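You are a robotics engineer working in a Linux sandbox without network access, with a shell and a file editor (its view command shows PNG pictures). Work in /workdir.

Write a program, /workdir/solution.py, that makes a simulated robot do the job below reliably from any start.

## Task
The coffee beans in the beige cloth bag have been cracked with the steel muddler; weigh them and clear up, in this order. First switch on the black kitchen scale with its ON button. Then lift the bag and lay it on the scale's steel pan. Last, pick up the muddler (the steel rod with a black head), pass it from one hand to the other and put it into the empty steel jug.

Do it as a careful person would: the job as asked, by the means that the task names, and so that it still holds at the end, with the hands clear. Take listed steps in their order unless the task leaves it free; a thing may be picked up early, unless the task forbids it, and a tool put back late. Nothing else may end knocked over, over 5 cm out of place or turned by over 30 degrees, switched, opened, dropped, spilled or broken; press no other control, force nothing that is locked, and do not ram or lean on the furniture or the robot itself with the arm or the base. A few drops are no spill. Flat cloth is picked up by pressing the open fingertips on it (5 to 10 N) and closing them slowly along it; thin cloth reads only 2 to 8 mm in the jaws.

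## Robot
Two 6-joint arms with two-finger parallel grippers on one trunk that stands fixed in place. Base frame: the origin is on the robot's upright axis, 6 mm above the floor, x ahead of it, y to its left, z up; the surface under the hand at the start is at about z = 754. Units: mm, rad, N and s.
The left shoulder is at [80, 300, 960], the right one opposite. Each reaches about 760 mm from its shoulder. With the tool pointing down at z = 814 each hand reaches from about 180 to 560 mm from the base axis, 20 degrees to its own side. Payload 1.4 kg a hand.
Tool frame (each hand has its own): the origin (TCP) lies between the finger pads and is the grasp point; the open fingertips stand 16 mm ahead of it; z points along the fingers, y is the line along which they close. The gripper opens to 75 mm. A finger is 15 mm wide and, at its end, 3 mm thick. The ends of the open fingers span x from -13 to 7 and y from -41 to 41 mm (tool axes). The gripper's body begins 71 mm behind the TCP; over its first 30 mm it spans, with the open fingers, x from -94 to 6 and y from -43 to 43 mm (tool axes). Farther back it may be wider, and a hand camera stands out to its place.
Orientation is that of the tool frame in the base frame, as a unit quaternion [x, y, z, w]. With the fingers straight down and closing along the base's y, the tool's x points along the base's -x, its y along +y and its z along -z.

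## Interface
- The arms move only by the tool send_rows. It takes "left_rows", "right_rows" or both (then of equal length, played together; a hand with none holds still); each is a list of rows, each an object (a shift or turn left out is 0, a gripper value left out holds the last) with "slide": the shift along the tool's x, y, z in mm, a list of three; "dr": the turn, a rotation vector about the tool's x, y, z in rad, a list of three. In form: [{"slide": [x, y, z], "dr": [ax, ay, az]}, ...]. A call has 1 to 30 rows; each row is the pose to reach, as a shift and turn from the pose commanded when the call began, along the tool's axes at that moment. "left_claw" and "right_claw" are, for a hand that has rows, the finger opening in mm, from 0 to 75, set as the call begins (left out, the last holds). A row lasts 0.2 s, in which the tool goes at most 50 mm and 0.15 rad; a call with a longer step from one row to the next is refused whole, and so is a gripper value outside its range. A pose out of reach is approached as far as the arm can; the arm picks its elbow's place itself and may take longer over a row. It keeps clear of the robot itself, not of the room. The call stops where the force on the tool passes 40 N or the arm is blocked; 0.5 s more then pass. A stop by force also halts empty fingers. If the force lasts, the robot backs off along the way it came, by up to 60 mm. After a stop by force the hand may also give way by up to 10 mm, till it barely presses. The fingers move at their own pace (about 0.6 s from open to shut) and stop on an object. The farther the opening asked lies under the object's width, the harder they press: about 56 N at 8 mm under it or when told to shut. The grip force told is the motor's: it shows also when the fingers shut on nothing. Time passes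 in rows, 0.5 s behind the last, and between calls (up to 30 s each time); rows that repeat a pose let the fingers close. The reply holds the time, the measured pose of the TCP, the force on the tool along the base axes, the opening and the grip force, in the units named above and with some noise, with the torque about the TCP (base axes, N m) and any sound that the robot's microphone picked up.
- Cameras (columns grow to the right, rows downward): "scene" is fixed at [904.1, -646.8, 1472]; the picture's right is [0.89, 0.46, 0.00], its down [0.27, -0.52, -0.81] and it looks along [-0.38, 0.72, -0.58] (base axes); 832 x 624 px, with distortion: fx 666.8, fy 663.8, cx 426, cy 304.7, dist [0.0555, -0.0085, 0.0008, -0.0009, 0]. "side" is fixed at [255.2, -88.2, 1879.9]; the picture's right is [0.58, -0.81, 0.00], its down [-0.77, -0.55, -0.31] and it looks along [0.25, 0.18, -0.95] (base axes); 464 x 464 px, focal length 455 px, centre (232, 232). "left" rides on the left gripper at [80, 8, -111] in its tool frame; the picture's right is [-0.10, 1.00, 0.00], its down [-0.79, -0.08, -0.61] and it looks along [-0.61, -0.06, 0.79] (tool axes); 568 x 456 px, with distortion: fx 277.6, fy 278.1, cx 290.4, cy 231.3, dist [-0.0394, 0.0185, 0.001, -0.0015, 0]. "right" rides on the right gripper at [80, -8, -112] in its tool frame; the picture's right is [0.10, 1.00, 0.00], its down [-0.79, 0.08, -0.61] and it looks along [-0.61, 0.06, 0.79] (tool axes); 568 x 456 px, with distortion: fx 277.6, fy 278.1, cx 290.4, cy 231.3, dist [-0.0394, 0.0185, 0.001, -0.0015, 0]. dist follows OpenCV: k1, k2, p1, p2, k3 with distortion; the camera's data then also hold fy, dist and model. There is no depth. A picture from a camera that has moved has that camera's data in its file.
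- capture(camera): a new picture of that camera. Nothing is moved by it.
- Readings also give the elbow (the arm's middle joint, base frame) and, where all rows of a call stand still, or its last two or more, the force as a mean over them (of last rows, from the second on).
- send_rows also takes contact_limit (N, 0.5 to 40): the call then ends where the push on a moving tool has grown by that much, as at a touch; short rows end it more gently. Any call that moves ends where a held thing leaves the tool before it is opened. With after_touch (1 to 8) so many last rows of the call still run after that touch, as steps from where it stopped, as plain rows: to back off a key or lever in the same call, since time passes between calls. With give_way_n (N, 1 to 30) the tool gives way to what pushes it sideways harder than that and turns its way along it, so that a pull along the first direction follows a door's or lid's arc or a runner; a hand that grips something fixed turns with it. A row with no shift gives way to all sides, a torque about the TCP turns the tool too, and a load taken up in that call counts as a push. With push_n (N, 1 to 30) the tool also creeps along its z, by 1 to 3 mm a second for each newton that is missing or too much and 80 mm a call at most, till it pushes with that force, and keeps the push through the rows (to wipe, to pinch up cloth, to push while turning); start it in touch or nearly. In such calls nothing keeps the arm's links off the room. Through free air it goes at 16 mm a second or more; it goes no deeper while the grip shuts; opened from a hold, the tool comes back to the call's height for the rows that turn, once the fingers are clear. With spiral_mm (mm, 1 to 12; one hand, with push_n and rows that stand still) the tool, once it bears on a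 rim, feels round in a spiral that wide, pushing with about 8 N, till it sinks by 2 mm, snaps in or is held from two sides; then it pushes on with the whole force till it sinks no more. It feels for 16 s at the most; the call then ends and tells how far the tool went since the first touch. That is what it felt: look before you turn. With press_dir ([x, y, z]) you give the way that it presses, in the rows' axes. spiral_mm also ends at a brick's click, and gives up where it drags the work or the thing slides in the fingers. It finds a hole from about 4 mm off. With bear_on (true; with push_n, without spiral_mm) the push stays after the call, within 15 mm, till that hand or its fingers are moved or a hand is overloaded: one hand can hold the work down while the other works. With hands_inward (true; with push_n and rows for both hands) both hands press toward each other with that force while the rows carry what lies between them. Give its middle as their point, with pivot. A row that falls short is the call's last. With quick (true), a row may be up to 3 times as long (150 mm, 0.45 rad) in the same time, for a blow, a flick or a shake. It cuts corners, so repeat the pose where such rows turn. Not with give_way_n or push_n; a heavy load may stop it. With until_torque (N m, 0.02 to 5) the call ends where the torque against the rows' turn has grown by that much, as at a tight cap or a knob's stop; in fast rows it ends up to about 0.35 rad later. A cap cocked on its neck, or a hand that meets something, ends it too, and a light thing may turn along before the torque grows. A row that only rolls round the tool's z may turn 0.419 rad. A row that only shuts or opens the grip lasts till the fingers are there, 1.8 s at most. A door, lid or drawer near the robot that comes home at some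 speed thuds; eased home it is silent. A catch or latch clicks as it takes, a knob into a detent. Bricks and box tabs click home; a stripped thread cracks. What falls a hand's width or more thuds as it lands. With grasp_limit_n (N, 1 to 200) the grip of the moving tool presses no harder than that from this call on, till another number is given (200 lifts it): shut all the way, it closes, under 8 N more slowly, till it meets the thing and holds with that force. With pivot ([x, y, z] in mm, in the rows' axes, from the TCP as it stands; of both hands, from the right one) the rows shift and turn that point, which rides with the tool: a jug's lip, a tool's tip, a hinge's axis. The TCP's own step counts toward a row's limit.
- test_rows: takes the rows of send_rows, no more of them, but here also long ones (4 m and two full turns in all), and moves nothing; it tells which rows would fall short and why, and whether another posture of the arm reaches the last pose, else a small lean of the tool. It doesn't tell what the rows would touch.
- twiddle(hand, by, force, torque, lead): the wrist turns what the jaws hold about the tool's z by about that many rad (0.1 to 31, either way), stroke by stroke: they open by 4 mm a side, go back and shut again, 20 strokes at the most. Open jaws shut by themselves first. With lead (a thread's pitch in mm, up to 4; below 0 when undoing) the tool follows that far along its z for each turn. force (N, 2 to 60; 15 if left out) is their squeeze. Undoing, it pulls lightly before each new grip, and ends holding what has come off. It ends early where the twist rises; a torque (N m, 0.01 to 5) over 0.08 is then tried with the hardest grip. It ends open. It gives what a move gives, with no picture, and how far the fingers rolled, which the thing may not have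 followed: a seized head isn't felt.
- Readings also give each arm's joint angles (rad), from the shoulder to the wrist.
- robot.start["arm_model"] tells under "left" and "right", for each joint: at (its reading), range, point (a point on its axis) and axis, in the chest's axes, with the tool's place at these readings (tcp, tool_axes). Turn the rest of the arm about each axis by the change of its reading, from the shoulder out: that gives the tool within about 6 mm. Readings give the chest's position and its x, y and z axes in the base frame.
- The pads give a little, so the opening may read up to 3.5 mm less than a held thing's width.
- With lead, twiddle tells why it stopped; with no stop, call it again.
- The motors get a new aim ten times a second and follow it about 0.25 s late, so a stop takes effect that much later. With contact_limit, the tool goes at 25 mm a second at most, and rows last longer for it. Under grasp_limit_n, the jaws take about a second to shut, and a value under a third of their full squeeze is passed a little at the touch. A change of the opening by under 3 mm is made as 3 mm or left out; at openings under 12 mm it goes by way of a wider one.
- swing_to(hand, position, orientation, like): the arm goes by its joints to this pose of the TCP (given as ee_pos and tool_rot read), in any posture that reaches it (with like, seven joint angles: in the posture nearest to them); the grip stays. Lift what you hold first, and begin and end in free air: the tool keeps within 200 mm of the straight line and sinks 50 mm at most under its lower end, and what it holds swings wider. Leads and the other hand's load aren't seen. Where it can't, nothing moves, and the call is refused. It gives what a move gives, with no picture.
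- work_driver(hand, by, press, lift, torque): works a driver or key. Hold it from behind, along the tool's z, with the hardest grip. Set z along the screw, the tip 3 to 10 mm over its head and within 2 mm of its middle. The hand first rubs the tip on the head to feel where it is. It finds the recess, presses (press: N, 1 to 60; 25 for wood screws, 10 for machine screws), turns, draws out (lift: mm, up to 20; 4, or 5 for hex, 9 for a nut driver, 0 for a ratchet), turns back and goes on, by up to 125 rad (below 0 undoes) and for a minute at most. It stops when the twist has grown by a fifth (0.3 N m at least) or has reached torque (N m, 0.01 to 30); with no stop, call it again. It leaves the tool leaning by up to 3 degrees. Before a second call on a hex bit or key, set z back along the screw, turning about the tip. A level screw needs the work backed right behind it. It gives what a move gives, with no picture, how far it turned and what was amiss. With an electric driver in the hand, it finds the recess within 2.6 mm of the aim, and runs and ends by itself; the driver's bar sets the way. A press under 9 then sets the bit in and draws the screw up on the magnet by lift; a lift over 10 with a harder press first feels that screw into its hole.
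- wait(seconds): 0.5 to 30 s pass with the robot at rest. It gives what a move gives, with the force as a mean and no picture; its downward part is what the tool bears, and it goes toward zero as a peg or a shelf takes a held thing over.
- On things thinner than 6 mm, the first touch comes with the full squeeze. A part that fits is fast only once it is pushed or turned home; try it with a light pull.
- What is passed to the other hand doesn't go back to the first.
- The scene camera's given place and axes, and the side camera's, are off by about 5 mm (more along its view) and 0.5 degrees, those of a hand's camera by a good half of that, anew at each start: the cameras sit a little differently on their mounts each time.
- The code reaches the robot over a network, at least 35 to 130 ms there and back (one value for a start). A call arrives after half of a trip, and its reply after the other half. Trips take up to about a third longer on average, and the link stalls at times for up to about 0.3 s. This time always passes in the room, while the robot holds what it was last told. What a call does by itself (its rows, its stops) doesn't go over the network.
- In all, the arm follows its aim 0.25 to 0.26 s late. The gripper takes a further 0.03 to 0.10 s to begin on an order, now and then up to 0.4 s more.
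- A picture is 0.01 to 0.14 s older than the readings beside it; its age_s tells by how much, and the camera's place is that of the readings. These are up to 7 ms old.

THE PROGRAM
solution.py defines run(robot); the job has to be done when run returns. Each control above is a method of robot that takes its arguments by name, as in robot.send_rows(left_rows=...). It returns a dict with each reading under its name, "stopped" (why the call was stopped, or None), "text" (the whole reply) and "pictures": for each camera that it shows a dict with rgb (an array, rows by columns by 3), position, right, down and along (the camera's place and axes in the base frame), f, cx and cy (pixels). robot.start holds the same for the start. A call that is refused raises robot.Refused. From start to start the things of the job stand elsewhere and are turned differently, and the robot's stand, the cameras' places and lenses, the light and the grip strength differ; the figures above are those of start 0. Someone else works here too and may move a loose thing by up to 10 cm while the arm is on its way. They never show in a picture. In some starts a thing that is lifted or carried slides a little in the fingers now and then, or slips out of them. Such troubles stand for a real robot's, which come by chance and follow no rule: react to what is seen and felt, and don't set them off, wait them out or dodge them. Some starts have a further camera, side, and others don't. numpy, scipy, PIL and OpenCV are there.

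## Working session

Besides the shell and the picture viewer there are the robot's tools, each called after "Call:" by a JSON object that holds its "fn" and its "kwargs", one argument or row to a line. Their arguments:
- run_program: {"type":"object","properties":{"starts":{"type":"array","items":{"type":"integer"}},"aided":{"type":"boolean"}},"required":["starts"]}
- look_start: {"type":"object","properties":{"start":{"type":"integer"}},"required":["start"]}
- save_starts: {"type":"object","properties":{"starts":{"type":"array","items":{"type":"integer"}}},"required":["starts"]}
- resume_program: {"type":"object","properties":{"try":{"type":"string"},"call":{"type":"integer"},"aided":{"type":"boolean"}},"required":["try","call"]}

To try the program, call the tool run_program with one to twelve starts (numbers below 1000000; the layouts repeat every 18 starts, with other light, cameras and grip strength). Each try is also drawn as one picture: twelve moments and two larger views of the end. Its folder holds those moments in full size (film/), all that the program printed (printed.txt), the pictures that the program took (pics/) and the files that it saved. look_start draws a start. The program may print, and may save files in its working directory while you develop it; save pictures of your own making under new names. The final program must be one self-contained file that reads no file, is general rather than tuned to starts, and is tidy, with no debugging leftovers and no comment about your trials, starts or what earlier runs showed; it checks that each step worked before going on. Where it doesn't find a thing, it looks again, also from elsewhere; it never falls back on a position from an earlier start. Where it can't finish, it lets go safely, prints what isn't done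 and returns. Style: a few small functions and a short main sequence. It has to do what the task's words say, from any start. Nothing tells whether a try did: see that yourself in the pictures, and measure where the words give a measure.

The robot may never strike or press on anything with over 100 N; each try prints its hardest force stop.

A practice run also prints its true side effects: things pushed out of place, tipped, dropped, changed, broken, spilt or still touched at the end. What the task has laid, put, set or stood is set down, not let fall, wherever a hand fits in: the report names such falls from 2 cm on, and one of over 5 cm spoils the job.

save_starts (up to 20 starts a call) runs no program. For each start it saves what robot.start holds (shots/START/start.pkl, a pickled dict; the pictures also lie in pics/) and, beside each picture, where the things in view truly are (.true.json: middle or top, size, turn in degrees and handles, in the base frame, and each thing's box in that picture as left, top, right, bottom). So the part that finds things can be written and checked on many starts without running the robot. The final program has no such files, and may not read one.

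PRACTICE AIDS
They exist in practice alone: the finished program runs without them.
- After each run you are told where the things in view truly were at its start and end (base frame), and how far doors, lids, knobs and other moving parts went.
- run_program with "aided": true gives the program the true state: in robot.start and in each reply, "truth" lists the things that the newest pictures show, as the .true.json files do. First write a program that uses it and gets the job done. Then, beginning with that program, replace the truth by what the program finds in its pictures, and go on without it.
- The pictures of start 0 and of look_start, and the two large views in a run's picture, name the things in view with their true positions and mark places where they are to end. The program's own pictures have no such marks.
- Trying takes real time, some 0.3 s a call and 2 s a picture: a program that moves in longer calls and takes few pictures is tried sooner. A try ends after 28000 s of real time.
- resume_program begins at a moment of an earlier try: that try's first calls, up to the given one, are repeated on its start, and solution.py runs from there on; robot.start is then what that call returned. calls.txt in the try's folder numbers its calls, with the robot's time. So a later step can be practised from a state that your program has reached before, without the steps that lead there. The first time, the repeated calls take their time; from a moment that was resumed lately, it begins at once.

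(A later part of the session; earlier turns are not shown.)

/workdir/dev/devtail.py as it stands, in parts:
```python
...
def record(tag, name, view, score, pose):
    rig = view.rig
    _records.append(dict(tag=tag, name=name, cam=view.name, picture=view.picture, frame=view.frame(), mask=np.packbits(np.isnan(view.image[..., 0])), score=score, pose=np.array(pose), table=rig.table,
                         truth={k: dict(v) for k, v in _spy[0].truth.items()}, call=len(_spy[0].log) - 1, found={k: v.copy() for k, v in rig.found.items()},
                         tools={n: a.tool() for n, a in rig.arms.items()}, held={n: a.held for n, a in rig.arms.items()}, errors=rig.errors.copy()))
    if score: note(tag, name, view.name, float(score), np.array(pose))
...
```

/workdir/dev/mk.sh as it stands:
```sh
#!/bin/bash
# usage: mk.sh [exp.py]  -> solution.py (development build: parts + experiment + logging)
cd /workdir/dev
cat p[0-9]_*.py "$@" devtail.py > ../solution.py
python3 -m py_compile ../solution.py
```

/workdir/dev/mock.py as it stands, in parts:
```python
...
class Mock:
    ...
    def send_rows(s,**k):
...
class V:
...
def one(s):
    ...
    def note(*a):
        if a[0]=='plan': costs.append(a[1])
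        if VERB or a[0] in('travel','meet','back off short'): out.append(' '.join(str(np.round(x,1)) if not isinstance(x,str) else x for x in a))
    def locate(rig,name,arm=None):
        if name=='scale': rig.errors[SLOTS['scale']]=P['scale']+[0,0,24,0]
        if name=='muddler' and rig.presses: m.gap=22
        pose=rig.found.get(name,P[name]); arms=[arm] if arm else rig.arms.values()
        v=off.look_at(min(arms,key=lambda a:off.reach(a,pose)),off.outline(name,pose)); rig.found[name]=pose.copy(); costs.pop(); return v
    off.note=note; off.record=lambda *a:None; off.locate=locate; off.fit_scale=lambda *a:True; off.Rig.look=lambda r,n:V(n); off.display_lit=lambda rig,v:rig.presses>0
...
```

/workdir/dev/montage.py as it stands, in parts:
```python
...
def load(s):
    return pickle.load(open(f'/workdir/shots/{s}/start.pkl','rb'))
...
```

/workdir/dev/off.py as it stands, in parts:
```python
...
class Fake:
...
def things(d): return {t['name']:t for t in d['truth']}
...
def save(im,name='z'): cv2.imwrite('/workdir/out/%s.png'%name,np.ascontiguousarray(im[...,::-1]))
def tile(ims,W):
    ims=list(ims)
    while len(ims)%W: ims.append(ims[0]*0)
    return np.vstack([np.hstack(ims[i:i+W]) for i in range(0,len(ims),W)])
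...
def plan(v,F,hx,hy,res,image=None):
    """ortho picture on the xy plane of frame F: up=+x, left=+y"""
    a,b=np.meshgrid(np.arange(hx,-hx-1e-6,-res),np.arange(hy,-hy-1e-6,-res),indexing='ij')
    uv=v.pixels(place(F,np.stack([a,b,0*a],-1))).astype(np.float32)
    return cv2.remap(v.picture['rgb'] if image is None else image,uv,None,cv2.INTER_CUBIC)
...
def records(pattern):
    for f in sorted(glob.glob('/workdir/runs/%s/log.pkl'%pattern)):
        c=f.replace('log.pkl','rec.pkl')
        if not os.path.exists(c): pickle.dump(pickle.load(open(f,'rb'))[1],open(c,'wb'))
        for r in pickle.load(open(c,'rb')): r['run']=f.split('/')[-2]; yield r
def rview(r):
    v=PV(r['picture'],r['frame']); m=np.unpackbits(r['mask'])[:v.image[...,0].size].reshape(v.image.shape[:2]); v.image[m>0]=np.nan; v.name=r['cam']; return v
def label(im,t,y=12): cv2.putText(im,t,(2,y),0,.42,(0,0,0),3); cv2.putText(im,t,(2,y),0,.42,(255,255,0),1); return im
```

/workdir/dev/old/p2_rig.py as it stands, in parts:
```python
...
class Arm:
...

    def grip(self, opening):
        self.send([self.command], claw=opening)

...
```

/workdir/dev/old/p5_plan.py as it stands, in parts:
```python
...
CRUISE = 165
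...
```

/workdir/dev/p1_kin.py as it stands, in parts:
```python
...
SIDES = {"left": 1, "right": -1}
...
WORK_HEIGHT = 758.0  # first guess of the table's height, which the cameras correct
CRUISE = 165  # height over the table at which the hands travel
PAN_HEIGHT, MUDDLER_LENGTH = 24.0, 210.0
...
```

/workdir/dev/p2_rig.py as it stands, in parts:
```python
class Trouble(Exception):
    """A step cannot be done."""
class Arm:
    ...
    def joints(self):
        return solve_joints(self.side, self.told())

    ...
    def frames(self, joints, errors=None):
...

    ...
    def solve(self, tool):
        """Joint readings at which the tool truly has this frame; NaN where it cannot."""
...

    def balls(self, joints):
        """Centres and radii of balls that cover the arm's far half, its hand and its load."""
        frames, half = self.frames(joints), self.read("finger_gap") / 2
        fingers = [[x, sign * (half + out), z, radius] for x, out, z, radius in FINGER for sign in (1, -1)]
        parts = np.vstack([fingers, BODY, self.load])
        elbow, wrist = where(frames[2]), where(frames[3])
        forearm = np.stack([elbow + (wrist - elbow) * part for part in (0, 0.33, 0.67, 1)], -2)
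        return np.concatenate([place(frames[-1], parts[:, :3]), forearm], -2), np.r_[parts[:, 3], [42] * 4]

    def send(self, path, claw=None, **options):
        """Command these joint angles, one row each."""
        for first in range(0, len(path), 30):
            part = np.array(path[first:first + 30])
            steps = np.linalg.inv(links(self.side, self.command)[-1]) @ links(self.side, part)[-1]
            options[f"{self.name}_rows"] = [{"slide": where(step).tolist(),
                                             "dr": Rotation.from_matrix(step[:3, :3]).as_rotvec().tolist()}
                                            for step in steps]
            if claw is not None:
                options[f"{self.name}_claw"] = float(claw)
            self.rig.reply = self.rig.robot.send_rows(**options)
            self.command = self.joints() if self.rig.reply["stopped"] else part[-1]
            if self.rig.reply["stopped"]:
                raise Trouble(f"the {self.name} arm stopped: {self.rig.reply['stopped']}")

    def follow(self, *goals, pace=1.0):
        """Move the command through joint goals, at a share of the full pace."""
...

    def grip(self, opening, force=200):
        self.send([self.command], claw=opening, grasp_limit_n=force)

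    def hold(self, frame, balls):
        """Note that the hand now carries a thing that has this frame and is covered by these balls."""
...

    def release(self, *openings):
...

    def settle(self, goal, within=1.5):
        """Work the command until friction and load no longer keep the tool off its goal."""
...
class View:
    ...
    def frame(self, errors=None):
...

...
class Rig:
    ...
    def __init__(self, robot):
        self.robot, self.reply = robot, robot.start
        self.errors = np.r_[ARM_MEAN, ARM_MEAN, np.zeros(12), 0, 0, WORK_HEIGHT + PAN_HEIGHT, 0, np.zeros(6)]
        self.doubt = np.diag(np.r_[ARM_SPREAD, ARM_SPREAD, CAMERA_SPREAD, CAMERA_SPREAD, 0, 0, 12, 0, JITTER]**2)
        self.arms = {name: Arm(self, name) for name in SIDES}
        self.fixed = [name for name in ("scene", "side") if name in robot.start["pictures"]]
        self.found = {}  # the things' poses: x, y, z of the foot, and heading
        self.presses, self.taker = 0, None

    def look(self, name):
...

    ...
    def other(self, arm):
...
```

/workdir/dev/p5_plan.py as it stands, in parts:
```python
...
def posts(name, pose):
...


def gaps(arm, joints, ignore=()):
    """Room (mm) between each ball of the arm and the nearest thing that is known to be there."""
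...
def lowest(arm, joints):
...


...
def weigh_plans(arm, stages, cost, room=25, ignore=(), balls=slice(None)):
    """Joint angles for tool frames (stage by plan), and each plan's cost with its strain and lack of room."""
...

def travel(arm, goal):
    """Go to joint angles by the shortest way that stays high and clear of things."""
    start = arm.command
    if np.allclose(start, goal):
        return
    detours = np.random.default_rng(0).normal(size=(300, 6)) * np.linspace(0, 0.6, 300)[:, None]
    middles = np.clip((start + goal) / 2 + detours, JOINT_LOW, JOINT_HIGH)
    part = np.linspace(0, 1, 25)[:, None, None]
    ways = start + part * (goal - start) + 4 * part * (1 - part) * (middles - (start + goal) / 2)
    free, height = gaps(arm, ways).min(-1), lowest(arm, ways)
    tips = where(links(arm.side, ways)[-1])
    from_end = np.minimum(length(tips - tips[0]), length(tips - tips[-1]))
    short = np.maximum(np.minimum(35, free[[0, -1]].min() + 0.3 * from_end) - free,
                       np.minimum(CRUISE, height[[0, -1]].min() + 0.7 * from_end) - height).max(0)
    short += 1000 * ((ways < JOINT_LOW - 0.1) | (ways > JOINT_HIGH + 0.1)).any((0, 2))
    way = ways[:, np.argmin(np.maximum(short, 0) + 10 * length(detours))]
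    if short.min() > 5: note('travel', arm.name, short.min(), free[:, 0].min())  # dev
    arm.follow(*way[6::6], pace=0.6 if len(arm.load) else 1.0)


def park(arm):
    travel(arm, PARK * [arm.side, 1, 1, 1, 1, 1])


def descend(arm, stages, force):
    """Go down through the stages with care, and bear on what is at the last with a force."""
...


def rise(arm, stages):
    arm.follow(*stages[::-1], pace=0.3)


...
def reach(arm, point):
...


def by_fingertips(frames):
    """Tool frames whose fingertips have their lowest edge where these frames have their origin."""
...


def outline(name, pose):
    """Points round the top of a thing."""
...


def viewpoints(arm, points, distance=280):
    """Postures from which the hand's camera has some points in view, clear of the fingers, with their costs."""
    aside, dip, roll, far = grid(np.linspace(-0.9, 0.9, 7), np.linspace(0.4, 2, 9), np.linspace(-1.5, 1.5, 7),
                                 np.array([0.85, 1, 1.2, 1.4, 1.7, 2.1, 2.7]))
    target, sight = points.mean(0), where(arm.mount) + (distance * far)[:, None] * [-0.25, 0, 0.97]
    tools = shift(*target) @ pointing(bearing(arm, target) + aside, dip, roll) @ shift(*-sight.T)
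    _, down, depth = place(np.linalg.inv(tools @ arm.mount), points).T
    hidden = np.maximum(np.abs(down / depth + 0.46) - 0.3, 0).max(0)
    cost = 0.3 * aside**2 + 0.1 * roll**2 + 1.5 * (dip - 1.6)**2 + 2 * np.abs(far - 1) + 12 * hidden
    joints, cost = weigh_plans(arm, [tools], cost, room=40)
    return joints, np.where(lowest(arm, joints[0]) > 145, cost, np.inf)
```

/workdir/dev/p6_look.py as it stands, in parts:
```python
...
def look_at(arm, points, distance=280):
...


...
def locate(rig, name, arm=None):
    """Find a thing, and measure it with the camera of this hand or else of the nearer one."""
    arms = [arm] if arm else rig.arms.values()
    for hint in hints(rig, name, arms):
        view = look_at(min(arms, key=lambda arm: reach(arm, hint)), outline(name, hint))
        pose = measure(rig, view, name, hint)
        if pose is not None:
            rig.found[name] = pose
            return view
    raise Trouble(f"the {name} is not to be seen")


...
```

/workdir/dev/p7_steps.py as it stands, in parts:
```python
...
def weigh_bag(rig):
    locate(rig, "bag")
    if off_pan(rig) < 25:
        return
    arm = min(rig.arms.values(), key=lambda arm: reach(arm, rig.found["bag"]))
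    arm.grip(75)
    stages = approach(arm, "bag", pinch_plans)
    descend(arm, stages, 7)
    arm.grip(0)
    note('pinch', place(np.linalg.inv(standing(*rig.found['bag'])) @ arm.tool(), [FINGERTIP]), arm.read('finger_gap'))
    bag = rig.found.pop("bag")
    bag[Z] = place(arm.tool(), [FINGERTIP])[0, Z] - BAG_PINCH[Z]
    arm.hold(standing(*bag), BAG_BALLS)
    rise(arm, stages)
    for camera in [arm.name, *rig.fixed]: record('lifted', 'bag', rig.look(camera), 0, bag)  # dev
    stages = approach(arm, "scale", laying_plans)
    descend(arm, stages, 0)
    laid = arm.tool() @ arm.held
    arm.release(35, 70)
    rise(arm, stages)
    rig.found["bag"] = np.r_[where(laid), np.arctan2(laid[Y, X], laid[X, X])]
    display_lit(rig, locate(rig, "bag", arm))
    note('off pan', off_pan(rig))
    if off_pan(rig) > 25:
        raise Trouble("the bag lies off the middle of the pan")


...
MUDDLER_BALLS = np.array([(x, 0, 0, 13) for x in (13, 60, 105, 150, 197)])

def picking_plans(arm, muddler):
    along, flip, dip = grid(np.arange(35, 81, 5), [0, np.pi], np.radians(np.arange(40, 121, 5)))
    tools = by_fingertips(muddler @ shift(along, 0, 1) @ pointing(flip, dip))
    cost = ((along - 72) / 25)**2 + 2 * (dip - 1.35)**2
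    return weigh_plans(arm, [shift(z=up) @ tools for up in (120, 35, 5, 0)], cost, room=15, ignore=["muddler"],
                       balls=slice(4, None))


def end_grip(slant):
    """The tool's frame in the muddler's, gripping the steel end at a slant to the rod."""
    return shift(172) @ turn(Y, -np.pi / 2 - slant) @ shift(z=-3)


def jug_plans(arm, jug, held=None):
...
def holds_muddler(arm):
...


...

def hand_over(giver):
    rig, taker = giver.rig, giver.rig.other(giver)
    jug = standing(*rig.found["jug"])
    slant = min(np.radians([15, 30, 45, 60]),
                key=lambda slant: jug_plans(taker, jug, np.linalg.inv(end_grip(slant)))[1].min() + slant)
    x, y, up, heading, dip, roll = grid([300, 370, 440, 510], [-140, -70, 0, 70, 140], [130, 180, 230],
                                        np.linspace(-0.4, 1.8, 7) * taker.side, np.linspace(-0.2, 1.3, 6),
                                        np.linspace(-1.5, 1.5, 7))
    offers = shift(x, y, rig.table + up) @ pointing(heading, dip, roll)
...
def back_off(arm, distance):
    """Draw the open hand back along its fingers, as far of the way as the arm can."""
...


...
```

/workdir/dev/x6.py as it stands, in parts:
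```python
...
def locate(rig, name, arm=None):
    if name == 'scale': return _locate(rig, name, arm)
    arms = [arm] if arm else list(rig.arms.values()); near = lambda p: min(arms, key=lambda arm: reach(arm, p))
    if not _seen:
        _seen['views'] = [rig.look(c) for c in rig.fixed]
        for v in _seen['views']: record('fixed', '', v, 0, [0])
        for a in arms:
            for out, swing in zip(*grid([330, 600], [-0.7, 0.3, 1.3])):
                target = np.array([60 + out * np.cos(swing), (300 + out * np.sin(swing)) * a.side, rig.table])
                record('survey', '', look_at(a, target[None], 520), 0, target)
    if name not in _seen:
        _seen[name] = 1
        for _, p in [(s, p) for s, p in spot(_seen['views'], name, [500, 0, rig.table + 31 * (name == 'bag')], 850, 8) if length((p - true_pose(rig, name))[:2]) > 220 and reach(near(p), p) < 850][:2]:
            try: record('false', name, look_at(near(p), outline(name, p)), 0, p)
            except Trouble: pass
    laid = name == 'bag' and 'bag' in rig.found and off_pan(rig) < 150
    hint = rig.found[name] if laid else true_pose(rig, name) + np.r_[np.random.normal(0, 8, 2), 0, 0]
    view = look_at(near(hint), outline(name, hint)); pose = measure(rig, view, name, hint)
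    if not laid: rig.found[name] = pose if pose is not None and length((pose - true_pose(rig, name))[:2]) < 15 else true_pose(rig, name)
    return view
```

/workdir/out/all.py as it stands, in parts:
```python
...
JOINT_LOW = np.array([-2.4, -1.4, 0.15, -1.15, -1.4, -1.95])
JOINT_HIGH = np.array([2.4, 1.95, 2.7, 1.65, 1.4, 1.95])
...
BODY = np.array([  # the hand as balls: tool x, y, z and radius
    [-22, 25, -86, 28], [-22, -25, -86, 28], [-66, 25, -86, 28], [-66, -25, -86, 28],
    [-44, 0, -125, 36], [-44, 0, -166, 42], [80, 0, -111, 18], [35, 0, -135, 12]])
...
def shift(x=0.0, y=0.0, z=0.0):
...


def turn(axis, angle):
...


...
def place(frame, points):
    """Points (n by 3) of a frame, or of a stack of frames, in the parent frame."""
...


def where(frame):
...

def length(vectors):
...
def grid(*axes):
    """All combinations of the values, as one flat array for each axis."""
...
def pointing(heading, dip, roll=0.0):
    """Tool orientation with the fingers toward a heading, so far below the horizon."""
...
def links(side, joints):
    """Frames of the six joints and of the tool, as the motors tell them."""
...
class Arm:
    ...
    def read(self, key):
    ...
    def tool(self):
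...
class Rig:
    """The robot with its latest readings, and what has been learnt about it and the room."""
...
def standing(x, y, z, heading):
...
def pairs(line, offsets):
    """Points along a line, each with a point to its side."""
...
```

Call:
{"fn": "resume_program", "kwargs": {
  "try": "015_start6",
  "call": 133,
  "aided": true
}}

```text
start 6: the program ran to its end; ended at 241 s after 8 calls; force stops 0; side effects: plastic cup tipped; phin tipped; phin lid was pushed out of place; plastic cup was pushed out of place; phin was pushed out of place; phin plate was pushed out of place; picture: runs/018_start6/film.png
truly, at the start (base frame, mm): power button middle [279.0, -149.0, 782.0], slid to -0.0 (shut 0.0, open 1.0); cloth bag middle [734.0, -390.0, 796.0]; scale pan top [308.0, -263.0, 789.0], turned -142.0 degrees; steel muddler middle [180.0, -487.0, 778.0], turned -142.0 degrees; steel milk jug middle [426.0, -89.0, 820.0], turned 98.0 degrees; kitchen scale middle [290.0, -239.0, 777.0], turned -142.0 degrees; tare button middle [204.0, -208.0, 782.0], slid to -0.0 (shut 0.0, open 1.0); clear plastic cup middle [484.0, -598.0, 815.0], turned -122.0 degrees; round wooden board middle [705.0, -437.0, 778.0], turned -142.0 degrees; drawstring middle [742.0, -290.0, 773.0]; filter plate middle [459.0, -717.0, 887.0], turned -142.0 degrees; measuring jug middle [453.0, -698.0, 824.0], turned 108.0 degrees; coffee drip filter middle [459.0, -717.0, 931.0], turned -142.0 degrees; filter lid middle [459.0, -717.0, 987.0], turned -142.0 degrees
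truly, at the end (base frame, mm): power button middle [279.0, -149.0, 782.0], slid to -0.0 (shut 0.0, open 1.0); cloth bag middle [362.0, -253.0, 800.0]; scale pan top [308.0, -263.0, 789.0], turned -142.0 degrees; steel muddler middle [180.0, -487.0, 778.0], turned -142.0 degrees; steel milk jug middle [426.0, -89.0, 820.0], turned 98.0 degrees; kitchen scale middle [290.0, -239.0, 777.0], turned -142.0 degrees; tare button middle [204.0, -208.0, 782.0], slid to -0.0 (shut 0.0, open 1.0); drawstring middle [430.0, -224.0, 773.0]; clear plastic cup middle [384.0, -557.0, 803.0], turned -134.0 degrees; coffee drip filter middle [551.0, -517.0, 818.0], turned 106.0 degrees; filter plate middle [490.0, -618.0, 770.0], turned -177.0 degrees
truly, parts that move: power button slides from 0 (shut) to 1 (open) mm: -0 at the start, -0 to -0 on the way, -0 at the end; tare button slides from 0 (shut) to 1 (open) mm: -0 at the start, -0 to -0 on the way, -0 at the end
 tell('45'); arm.grip(75); tell('75')
             ~~~~~~~~^^^^
  File "solution.py", line 216, in grip
    self.send([self.command], claw=opening, grasp_limit_n=force)
    ~~~~~~~~~^^^^^^^^^^^^^^^^^^^^^^^^^^^^^^^^^^^^^^^^^^^^^^^^^^^
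  File "solution.py", line 203, in send
    raise Trouble(f"the {self.name} arm stopped: {self.rig.reply['stopped']}")
<run_path>.Trouble: the right arm stopped: stopped in row 1 (right hand): the held thing left the tool; the commanded pose is now the measured one
```

```bash
cd /workdir; cat $(ls -d runs/* | tail -1)/notes.txt; cd dev; cat > t6.py <<'E'
from off import *
ims=[]; seen=set()
R=[r for r in records('01[45]*') if r['tag']=='measure' and r['name']=='bag']
for r in R:
    c=np.array(r['truth']['cloth bag']['centre']); S=r['found']['scale']
    if length((c-S[:3])[:2])<100: ims.append(label(plan(rview(r),standing(*S)@shift(z=30),160,160,1),'%s %d %.2f'%(r['run'],r['call'],r['score'])))
save(tile(ims[:10],5))
E
python3 t6.py
```

```text
3 pressed [330.0, -273.0, 800.0] 0.0 [-0.8, -2.2, 11.6]
3 [[300.27, -250.43, 20.82]]
4 40 [336.0, -270.0, 799.0] 39.0 [-2.1, 0.4, 11.6]
5 open [344.0, -268.0, 798.0] 74.5 [-4.7, -2.5, 13.1]
6 plain [356.0, -251.0, 845.0] 75.0 [0.6, 0.6, -3.8]
```

View /workdir/out/z.png

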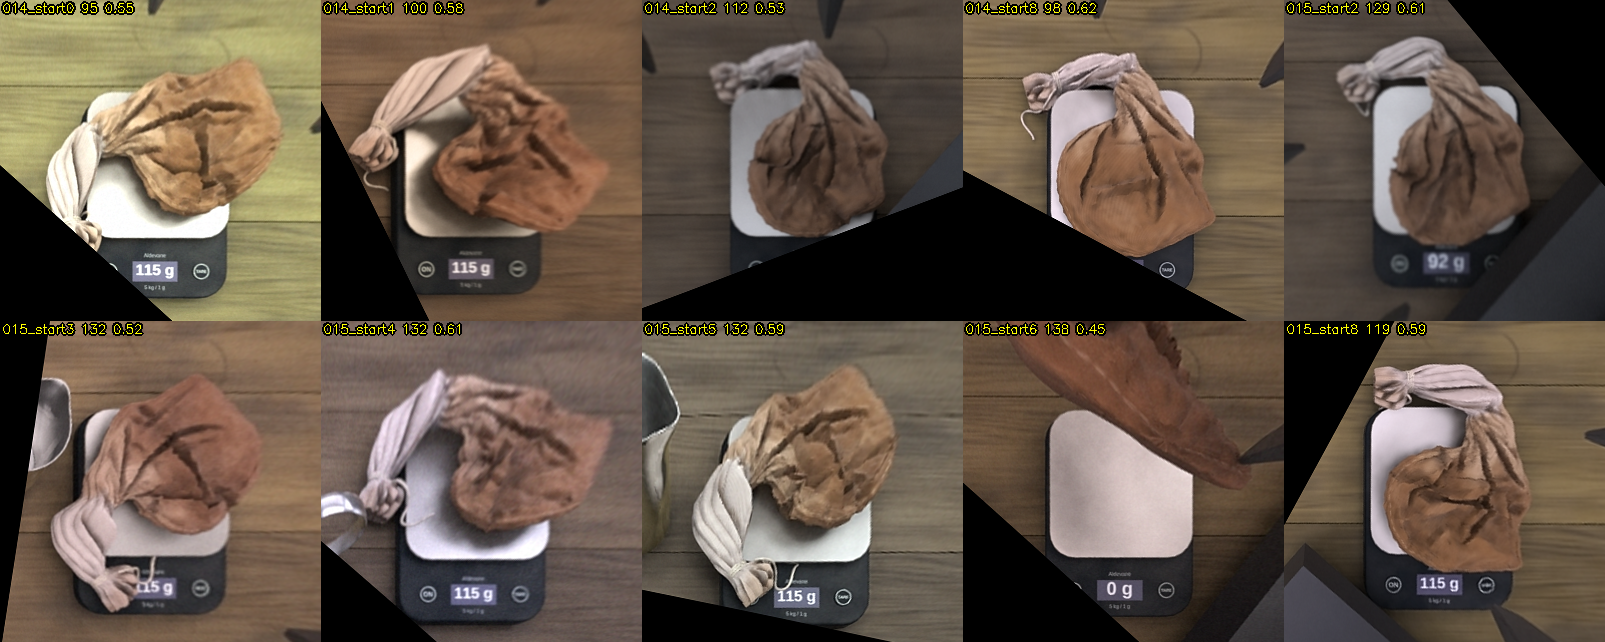

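```bash
cd /workdir/dev
cat > inhand.py <<'E'
"""muddler's true middle and tilt in the holder's tool frame, call by call (changes only)"""
from off import *
for f in sorted(glob.glob('/workdir/runs/%s/log.pkl'%sys.argv[1])):
    log,recs=pickle.load(open(f,'rb')); rig=Rig(Fake(log[0][2])); rig.errors=recs[-1]['errors']; out=[]; last=None
    for i,(k,a,d) in enumerate(log):
        if k!='send_rows': continue
        rig.reply=d; T={t['name']:t for t in d.get('truth',[])}; H=[a for a in rig.arms.values() if 15<a.read('finger_gap')<30 and a.read('grip_force')>25]
        if len(H)==1 and 'steel muddler' in T:
            p=place(np.linalg.inv(H[0].tool()),[T['steel muddler']['centre']])[0]
            if length(p)<150 and (last is None or length(p-last)>3.5): out.append('%d%s%s'%(i,H[0].name[0],np.round(p).astype(int))); last=p
    for r in recs:
        if r['tag']=='over' or (r['tag']=='offer' and r['cam']=='scene'): out.append(r['tag']+str(np.round(place(r['pose'],[[105,0,0]])[0]-r['truth']['steel muddler']['centre']).astype(int))+'%d/%d'%(np.degrees(np.arccos(r['pose'][2,0])),r['truth']['steel muddler']['tilt']))
    print(f.split('/')[-2],' '.join(' '.join(out).split()))
E
python3 inhand.py '01[45]*'
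```

```text
014_start0 122r[-2 -1 8] 124r[ 2 -1 5] 142l[ 25 0 103] 158l[36 2 99] 161l[37 1 91] 162l[33 1 90] 167l[49 1 93] offer[-15 20 27]37/39 over[-9 3 36]12/13
014_start1 
014_start2 
014_start8 122r[-31 -2 42] 141l[52 0 56] 144l[52 -3 57] 162l[54 -3 52] 166l[51 -1 50] offer[-2 5 5]56/56 over[-6 1 7]11/11
015_start2 149r[-29 0 1] 154r[-26 -1 0] 167l[46 -1 50] 182l[47 2 50] offer[-1 2 -3]30/30 over[ 1 3 -1]12/12
015_start3 155r[-34 0 15] 175l[18 1 69] offer[ 0 1 -1]37/38 over[2 3 0]12/13
015_start4 154r[-36 -1 15] 169l[21 1 65] 172l[22 -1 67] offer[ 0 -1 -2]35/36 over[2 2 1]13/12
015_start5 155r[-35 -1 16] 180l[20 -1 69] offer[0 1 1]35/35 over[-1 -1 3]12/12
015_start6 161r[-29 2 -9] 163r[-31 2 -12] 164r[-29 0 -9] 183l[69 -1 75] 186l[74 -2 74] 196l[70 -2 77] offer[ 5 2 -2]15/9 over[ 12 -18 5]11/10
015_start7 
015_start8 140r[-32 -2 42] 158l[34 0 68] 162l[33 -4 70] offer[-3 6 5]55/56 over[-4 -6 8]12/12
015_start9 142r[-30 1 2] 144r[-31 1 -3] 145r[-29 -2 0] 161l[45 0 50] offer[-1 3 -5]30/30 over[ 1 3 -3]12/12
```

```bash
cd /workdir/dev && cat > ed.py <<'E'
def sub(f,*pairs):
    s=open(f).read()
    for a,b in zip(pairs[::2],pairs[1::2]):
        assert a in s,(f,a[:60]); s=s.replace(a,b)
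    open(f,'w').write(s)
def fun(f,name,text):
    """replace a top-level function"""
    import re
    s=open(f).read(); m=re.search(r'^def %s\(.*?(?=\n\n\n|\n?\Z)'%name,s,re.S|re.M); assert m,name
    open(f,'w').write(s[:m.start()]+text.strip('\n')+s[m.end():] if text else s[:m.start()]+s[m.end()+3:])
E
python3 - <<'E'
from ed import *
fun('p5_plan.py','lowest','''
def headroom(arm, joints):
    """Height of the arm over the table, less an allowance for tall clutter away from the things that were found."""
    centres, radii = arm.balls(joints)
    away = np.full(centres.shape[:-1], np.inf)
    for x, y, _, radius in arm.rig.explored:
        away = np.minimum(away, np.hypot(centres[..., X] - x, centres[..., Y] - y) - radius)
    return (centres[..., Z] - radii - np.clip(1.2 * (away + radii - 100), 0, 120)).min(-1) - arm.rig.table
''')
fun('p5_plan.py','travel','''
def travel(arm, goal):
    """Go to joint angles by a short way that stays high and clear of things."""
    if np.allclose(arm.command, goal):
        return
    part, random, best = np.linspace(0, 1, 25)[:, None, None], np.random.default_rng(0), np.zeros((2, 1, 6))
    for spread in (0.5, 0.25, 0.1):
        detours = best + random.normal(size=(2, 150, 6)) * np.linspace(0, spread, 150)[:, None]
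        ways = arm.command + part * (goal - arm.command) + np.sin(np.pi * part) * detours[0]
        ways += np.sin(2 * np.pi * part) * detours[1] / 3
        free, height = gaps(arm, ways).min(-1), headroom(arm, ways)
        tips = where(links(arm.side, ways)[-1])
        from_end = np.minimum(length(tips - tips[0]), length(tips - tips[-1]))
        tight = (np.minimum(35, free[[0, -1]].min() + 0.2 * from_end) - free).max(0)
        low = (np.minimum(CRUISE, height[[0, -1]].min() + 0.7 * from_end) - height).max(0)
        beyond = ((ways < JOINT_LOW - 0.1) | (ways > JOINT_HIGH + 0.1))[1:].any((0, 2))
        long = length(np.diff(tips, axis=0)).sum(0) / 8 + 10 * length(np.diff(ways, axis=0)).sum(0)
        choice = np.argmin(4 * tight + low + long + 1000 * beyond)
        best = detours[:, [choice]]
    if tight[choice] > 8 or low[choice] > 25: note('travel', arm.name, tight[choice], low[choice], free[:, choice].min())  # dev
    if len(arm.load): note('carry', tips[:, choice, Z].max() - arm.rig.table)  # dev
    arm.follow(*ways[3::3, choice], pace=0.6 if len(arm.load) else 1.0)
''')
sub('p5_plan.py','np.where(lowest(arm, joints[0]) > 145, cost, np.inf)','np.where(headroom(arm, joints[0]) > 145, cost, np.inf)',
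'''    joints, cost = weigh_plans(arm, [tools], cost, room=40)''','''    joints, cost = weigh_plans(arm, [tools], cost + np.maximum(reach(arm, where(tools).T) - 500, 0) / 40, room=40)''')
sub('p2_rig.py','''        self.presses, self.taker''','''        self.explored = np.zeros((0, 4))  # posts of things wherever they were found
        self.presses, self.taker''','''    def grip(self, opening, force=200):
        self.send([self.command], claw=opening, grasp_limit_n=force)''','''    def grip(self, opening):
        self.send([self.command], claw=opening)''','def send(self, path, claw=None, **options):','def send(self, path, claw=None):',
'''            options[f"{self.name}_rows"] = [{"slide": where(step).tolist(),
                                             "dr": Rotation.from_matrix(step[:3, :3]).as_rotvec().tolist()}
                                            for step in steps]
            if claw is not None:
                options[f"{self.name}_claw"] = float(claw)
            self.rig.reply = self.rig.robot.send_rows(**options)
''','''            rows = [{"slide": where(step).tolist(), "dr": Rotation.from_matrix(step[:3, :3]).as_rotvec().tolist()}
                    for step in steps]
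            fingers = {} if claw is None else {f"{self.name}_claw": claw}
            self.rig.reply = self.rig.robot.send_rows(**{f"{self.name}_rows": rows}, **fingers)
''','''            if self.rig.reply["stopped"]:
''','''            if self.rig.reply["stopped"] and claw is None:
''','''    def balls(self, joints):''','''    def balls(self, joints, opening=None):''','''self.frames(joints), self.read("finger_gap") / 2''','''self.frames(joints), (opening or self.read("finger_gap")) / 2''')
sub('p6_look.py','''            rig.found[name] = pose
''','''            rig.found[name], rig.explored = pose, np.vstack([rig.explored, posts(name, pose)])
''')
sub('x6.py','''    return view''','''    rig.explored = np.vstack([rig.explored, posts(name, rig.found[name])])
    return view''')
sub('mock.py','costs.pop(); return v','costs.pop(); rig.explored=np.vstack([rig.explored,off.posts(name,pose)]); return v',"'travel','meet'","'travel','carry','meet'")
fun('p7_steps.py','picking_plans','''
def picking_plans(arm, muddler):
    """Grips near the head that leave the steel end free for the other hand."""
    along, flip, dip = grid(np.arange(35, 81, 5), [0, np.pi], np.radians(np.arange(40, 121, 5)))
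    grips = by_fingertips(shift(along, 0, 1) @ pointing(flip, dip))
    x, _, z = np.moveaxis(place(grips, BODY[:, :3]), -1, 0)
    free = (np.hypot(np.maximum(175 - x, 0), z - 12) - BODY[:, 3]).min(1)
    cost = ((along - 72) / 25)**2 + 2 * (dip - 1.35)**2 + (np.maximum(60 - free, 0) / 20)**2
    stages = [muddler @ shift(z=up) @ grips for up in (120, 35, 5, 0)]
    return weigh_plans(arm, stages, cost, room=15, ignore=["muddler"], balls=slice(4, None))
''')
fun('p7_steps.py','hand_over','''
def plan_meeting(giver, taker, backs):
    """The giver's posture for the hand-over, and the taker's grip in the muddler's frame."""
    rig, jug = giver.rig, standing(*giver.rig.found["jug"])
    slant = min(np.radians([15, 30, 45, 60]),
                key=lambda slant: jug_plans(taker, jug, np.linalg.inv(end_grip(slant)))[1].min() + slant)
    x, y, up, heading, dip, roll = grid([300, 370, 440, 510], [-140, -70, 0, 70, 140], [130, 180, 230],
                                        np.linspace(-0.4, 1.8, 7) * taker.side, np.linspace(-0.2, 1.3, 6),
                                        np.linspace(-1.5, 1.5, 7))
    offers = shift(x, y, rig.table + up) @ pointing(heading, dip, roll)
    rods = offers @ giver.held
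    cost = 2 * (1 - rods[:, Z, X]) + up / 150 + (length((where(offers) - rig.explored.mean(0)[:3])[:, :2]) / 200)**2
    (offering,), cost = weigh_plans(giver, [offers], cost, room=40, ignore=["arm"])
    index, spin = grid(np.argsort(cost)[:1500], np.radians([-130, -110, -90, -70, -50, 50, 70, 90, 110, 130]))
    grips = turn(X, spin) @ end_grip(slant)
    taking, cost = weigh_plans(taker, [rods[index] @ grips @ back for back in backs],
                               cost[index] + 3 * np.cos(spin)**2, room=35, ignore=["arm"])
    best = np.argsort(cost)[:1500]
    (given, radii), (taken, others) = giver.balls(offering[index[best]], 60), taker.balls(taking[-1, best], 60)
    apart = length(given[:, :, None] - taken[:, None]) - radii[:, None] - others
    apart = np.delete(apart, 16 + np.arange(len(giver.load)), 1).min((1, 2))
    cost = np.nan_to_num(cost[best] + (np.maximum(20 - apart, 0) / 10)**2, nan=np.inf, posinf=np.inf)
    if not np.isfinite(cost.min()):
        raise Trouble("the hands cannot meet")
    choice = best[np.argmin(cost)]
    note('meet', slant, spin[choice], cost.min(), apart[np.argmin(cost)], where(offers[index[choice]]), rods[index[choice], 2, 0])
    return offering[index[choice]], grips[choice]


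def hand_over(giver):
    rig, taker, backs = giver.rig, giver.rig.other(giver), shift(z=[-90, -45, 0])
    offering, grip = plan_meeting(giver, taker, backs)
    park(taker)
    travel(giver, offering)
    giver.settle(offering)
    taker.grip(62)
    stages = taker.solve(giver.tool() @ giver.held @ grip @ backs)
    travel(taker, stages[0])
    taker.settle(stages[0])
    for camera in [taker.name, giver.name, *rig.fixed]: record('offer', 'muddler', rig.look(camera), 0, giver.tool() @ giver.held)  # dev
    taker.follow(*stages[1:], pace=0.3)
    taker.settle(stages[-1])
    taker.grip(0)
    taker.hold(giver.tool() @ giver.held, MUDDLER_BALLS)
    note('take', taker.held[:3], taker.read('finger_gap'))
    if not holds_muddler(taker):
        taker.release(62)
        rise(taker, stages)
        raise Trouble("the other hand missed the muddler")
    giver.release(60)
    rig.taker = taker
    back_off(giver, 60)
    park(giver)
''')
sub('p7_steps.py','''    descend(arm, stages, 7)''','''    descend(arm, stages, 9)''','''    descend(arm, stages, 0)''','''    descend(arm, stages, 4)''',
'''    rise(arm, stages)
    for camera in [arm.name, *rig.fixed]: record('lifted\'''','''    comes_along(arm, stages)
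    for camera in rig.fixed: record('lifted\'''','''    arm.release(35, 70)
    rise(arm, stages)
''','''    arm.release(35, 70)
    comes_along(arm, stages)
''')
fun('p7_steps.py','take_up','''
def comes_along(arm, stages):
    """Rise through the stages, and tell whether something rises with the fingertips."""
    rise(arm, stages[1:])
    low = arm.rig.look(arm.name)
    rise(arm, stages[:1])
    high = arm.rig.look(arm.name)
    record('low', 'bag', low, 0, [0]); record('high', 'bag', high, 0, [0])  # dev
''')
E
./mk.sh x6.py && OMP_NUM_THREADS=1 python3 mock.py 0 18 | cut -c1-220
```

```text
 0 10s rows 826 costs [0.1 2.2 0.  0.1 0.2] carry 255.0; meet 0.3 -1.6 1.6 62.9 [510.   0. 884.] 0.8; carry 190.2; carry 333.9
 1 11s rows 850 costs [0.1 1.6 0.  0.  0.2] carry 283.6; !! weigh_bag the bag lies off the middle of the pan; meet 0.3 -1.6 1.7 56.2 [ 440. -140.  881.] 0.8; carry 210.2; carry 333.5
 2 0s rows 21 costs [inf] !! out of reach
 3 10s rows 864 costs [0.1 0.7 0.5 0.  0.2] carry 258.0; meet 0.3 -1.6 1.4 56.8 [510.   0. 891.] 0.8; carry 249.7; carry 333.5
 4 10s rows 851 costs [0.1 2.5 0.1 0.  0.3] carry 286.8; meet 0.3 -1.6 1.4 56.8 [510. -70. 892.] 0.8; carry 209.8; carry 337.1
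 5 10s rows 884 costs [0.1 1.9 1.5 0.  0.2] carry 277.4; meet 0.3 -1.6 1.5 56.9 [510. -70. 886.] 0.8; carry 187.3; carry 335.6
 6 0s rows 22 costs [inf] !! out of reach
 7 10s rows 841 costs [0.1 2.7 0.  0.  0.2] carry 289.4; meet 0.3 -1.6 1.5 56.8 [510. -70. 884.] 0.8; carry 173.9; carry 338.2
 8 0s rows 19 costs [inf] !! out of reach
 9 0s rows 20 costs [inf] !! out of reach
10 10s rows 833 costs [0.1 1.3 0.2 0.  0.3] carry 267.7; meet 0.3 -1.6 1.4 56.9 [510.  70. 890.] 0.8; carry 203.2; carry 332.9
11 0s rows 20 costs [inf] !! out of reach
12 10s rows 856 costs [0.  1.5 0.  0.  0.2] carry 275.3; meet 0.3 -1.6 1.4 56.9 [510.  70. 880.] 0.8; carry 203.4; carry 332.9
13 10s rows 805 costs [0.1 1.6 0.  0.1 0. ] carry 263.8; meet 0.5 -1.6 1.4 62.6 [510.  70. 900.] 0.8; carry 174.8; carry 335.2
14 10s rows 802 costs [0.  1.4 0.  0.1 0.3] carry 262.2; meet 0.3 -1.6 1.4 62.8 [510.  70. 890.] 0.8; carry 174.4; carry 334.7
15 9s rows 805 costs [0.  2.2 0.1 0.2 0.2] carry 262.4; meet 0.5 -1.6 2.1 32.9 [ 440. -140.  888.] 0.8; carry 257.1; carry 334.1
16 0s rows 20 costs [inf] !! out of reach
17 10s rows 859 costs [0.1 2.3 0.  0.1 0. ] carry 268.2; meet 0.5 -1.6 1.5 69.0 [510.   0. 897.] 0.9; carry 172.1; carry 332.8
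```

```bash
cd /workdir/dev && python3 - <<'E'
from ed import *
sub('p2_rig.py','self.explored = np.zeros((0, 4))  # posts of things wherever they were found','self.explored = np.array([(60, 300 * side, 0, 300) for side in SIDES.values()])  # ground without tall clutter')
sub('p1_kin.py','CRUISE = 165','CRUISE = 170')
sub('p5_plan.py','> 145, cost','> 160, cost')
sub('p6_look.py','''        view = look_at(min(arms, key=lambda arm: reach(arm, hint)), outline(name, hint))
''','''        costs = {arm: viewpoints(arm, outline(name, hint))[1].min() for arm in arms}
        if not np.isfinite(min(costs.values())):
            continue
        view = look_at(min(costs, key=costs.get), outline(name, hint))
''')
sub('mock.py',"'travel','carry','meet'","'travel','meet'",'costs.pop(); rig','rig')
E
./mk.sh x6.py && OMP_NUM_THREADS=1 python3 mock.py 0 18 | cut -c1-220 | sed 's/rows [0-9]* costs//'
```

```text
 0 10s  [0.7 0.4 0.8 2.4 0.7 0.1 0.7 2.4 2.2 0.  1.3 0.5 0.4 0.5 0.1 0.2 0.4] meet 0.3 -1.6 1.5 62.9 [510.   0. 884.] 0.8
 1 11s  [1.1 0.3 0.7 2.2 1.1 0.1 1.1 2.  1.6 0.  1.4 0.3 0.3 0.3 0.  0.2 0.3] !! weigh_bag the bag lies off the middle of the pan; meet 0.3 -1.6 1.6 56.2 [ 440. -140.  881.] 0.8
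 2 10s  [1.2 0.4 0.2 1.9 1.2 0.8 1.2 1.8 0.2 3.5 2.8 0.2 1.  0.2 0.6 0.  1. ] meet 0.8 -1.6 2.6 17.5 [ 300. -140.  883.] 0.9
 3 10s  [1.  0.4 0.7 1.8 0.7 0.1 0.7 1.8 0.7 0.5 1.2 0.3 0.4 0.3 0.  0.2 0.4] meet 0.3 -1.6 1.5 56.8 [510.   0. 891.] 0.8
 4 10s  [0.7 0.4 0.7 2.4 0.8 0.1 0.8 2.4 2.5 0.1 1.4 0.3 0.4 0.3 0.  0.3 0.4] meet 0.3 -1.6 1.5 56.8 [510. -70. 892.] 0.8
 5 10s  [0.7 0.4 0.7 2.4 0.8 0.1 0.8 2.4 1.9 1.5 1.4 0.3 0.4 0.3 0.  0.2 0.4] meet 0.3 -1.6 1.5 56.9 [440. -70. 886.] 0.8
 6 10s  [1.  0.4 0.3 2.1 1.  0.1 1.  1.8 0.5 0.7 3.1 0.3 0.6 0.3 3.9 0.1 0.7] meet 0.5 -1.6 4.2 6.1 [ 300. -140.  895.] 0.9
 7 10s  [0.8 0.3 0.7 2.4 0.7 0.1 0.7 2.4 2.7 0.  1.4 0.3 0.3 0.3 0.  0.2 0.3] meet 0.3 -1.6 1.5 56.8 [510. -70. 884.] 0.8
 8 9s  [0.9 0.4 0.7 1.4 0.9 1.4 0.9 1.4 0.1 0.2 2.4 0.3 0.4 2.3 2.2 0.4 0.4] meet 0.3 -1.6 3.7 108.0 [370. 140. 895.] 0.6
 9 10s  [1.1 0.4 0.2 1.9 1.1 0.1 1.1 1.8 0.6 1.4 2.1 0.2 1.1 0.2 0.7 0.  1.1] meet 0.8 -1.6 2.8 15.4 [ 300. -140.  887.] 0.9
10 10s  [0.7 0.4 0.7 1.9 0.7 0.1 0.7 1.9 1.3 0.2 1.4 0.3 0.4 0.3 0.  0.3 0.4] meet 0.3 -1.6 1.4 56.9 [510.  70. 890.] 0.8
11 9s  [1.4 1.  0.2 2.2 1.4 0.1 1.4 2.1 0.9 0.2 1.7 0.2 0.6 0.2 1.5 0.1 0.7] meet 0.5 -1.6 3.2 8.8 [ 440. -140.  884.] 0.9
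12 10s  [0.7 0.3 0.7 2.2 0.7 0.  0.7 2.2 1.5 0.  1.4 0.3 0.3 0.3 0.  0.2 0.3] meet 0.3 -1.6 1.4 56.9 [510.  70. 880.] 0.8
13 10s  [0.8 0.4 1.1 2.3 0.8 0.1 0.8 2.3 1.6 0.  1.4 0.8 0.4 0.8 0.1 0.  0.4] meet 0.5 -1.6 1.4 62.6 [510.   0. 900.] 0.9
14 10s  [0.7 0.4 1.  2.3 0.7 0.  0.7 2.1 1.4 0.  1.4 0.8 0.4 0.8 0.1 0.3 0.4] meet 0.3 -1.6 1.4 62.8 [510.  70. 890.] 0.8
15 9s  [1.  1.  0.2 2.4 1.  0.  1.  2.4 2.2 0.1 1.6 0.2 0.6 0.2 0.2 0.2 0.6] meet 0.5 -1.6 1.9 32.9 [ 440. -140.  888.] 0.8
16 9s  [1.2 1.1 0.2 2.2 1.2 0.1 1.2 1.8 0.7 0.2 2.3 0.2 1.4 0.2 0.1 0.  1.4] meet 1.0 -1.6 2.5 43.7 [ 370. -140.  896.] 0.9
17 9s  [0.8 0.4 1.1 2.4 0.8 0.1 0.8 2.4 2.3 0.  1.2 0.9 0.4 0.9 0.1 0.  0.5] meet 0.5 -1.6 1.4 69.0 [510.   0. 897.] 0.9
```

```bash
cd /workdir/dev && python3 - <<'E'
from ed import *
sub('p7_steps.py','np.arange(35, 81, 5)','np.arange(35, 101, 5)')
sub('x6.py','_seen[\'views\'], name, [500, 0, rig.table + 31 * (name == \'bag\')], 850, 8) if','_seen[\'views\'], name, [500, 0, rig.table + 31 * (name == \'bag\')], 850, 8) if name != \'bag\' and')
E
./mk.sh x6.py && OMP_NUM_THREADS=1 python3 mock.py 6 7 | cut -c1-220
```

```text
 6 9s rows 893 costs [1.  0.4 0.3 2.1 1.  0.1 1.  1.8 0.5 0.7 3.1 0.3 0.6 0.3 3.5 0.1 0.7] meet 0.5 -1.6 8.8 -5.3 [ 300. -140.  945.] 0.9
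```

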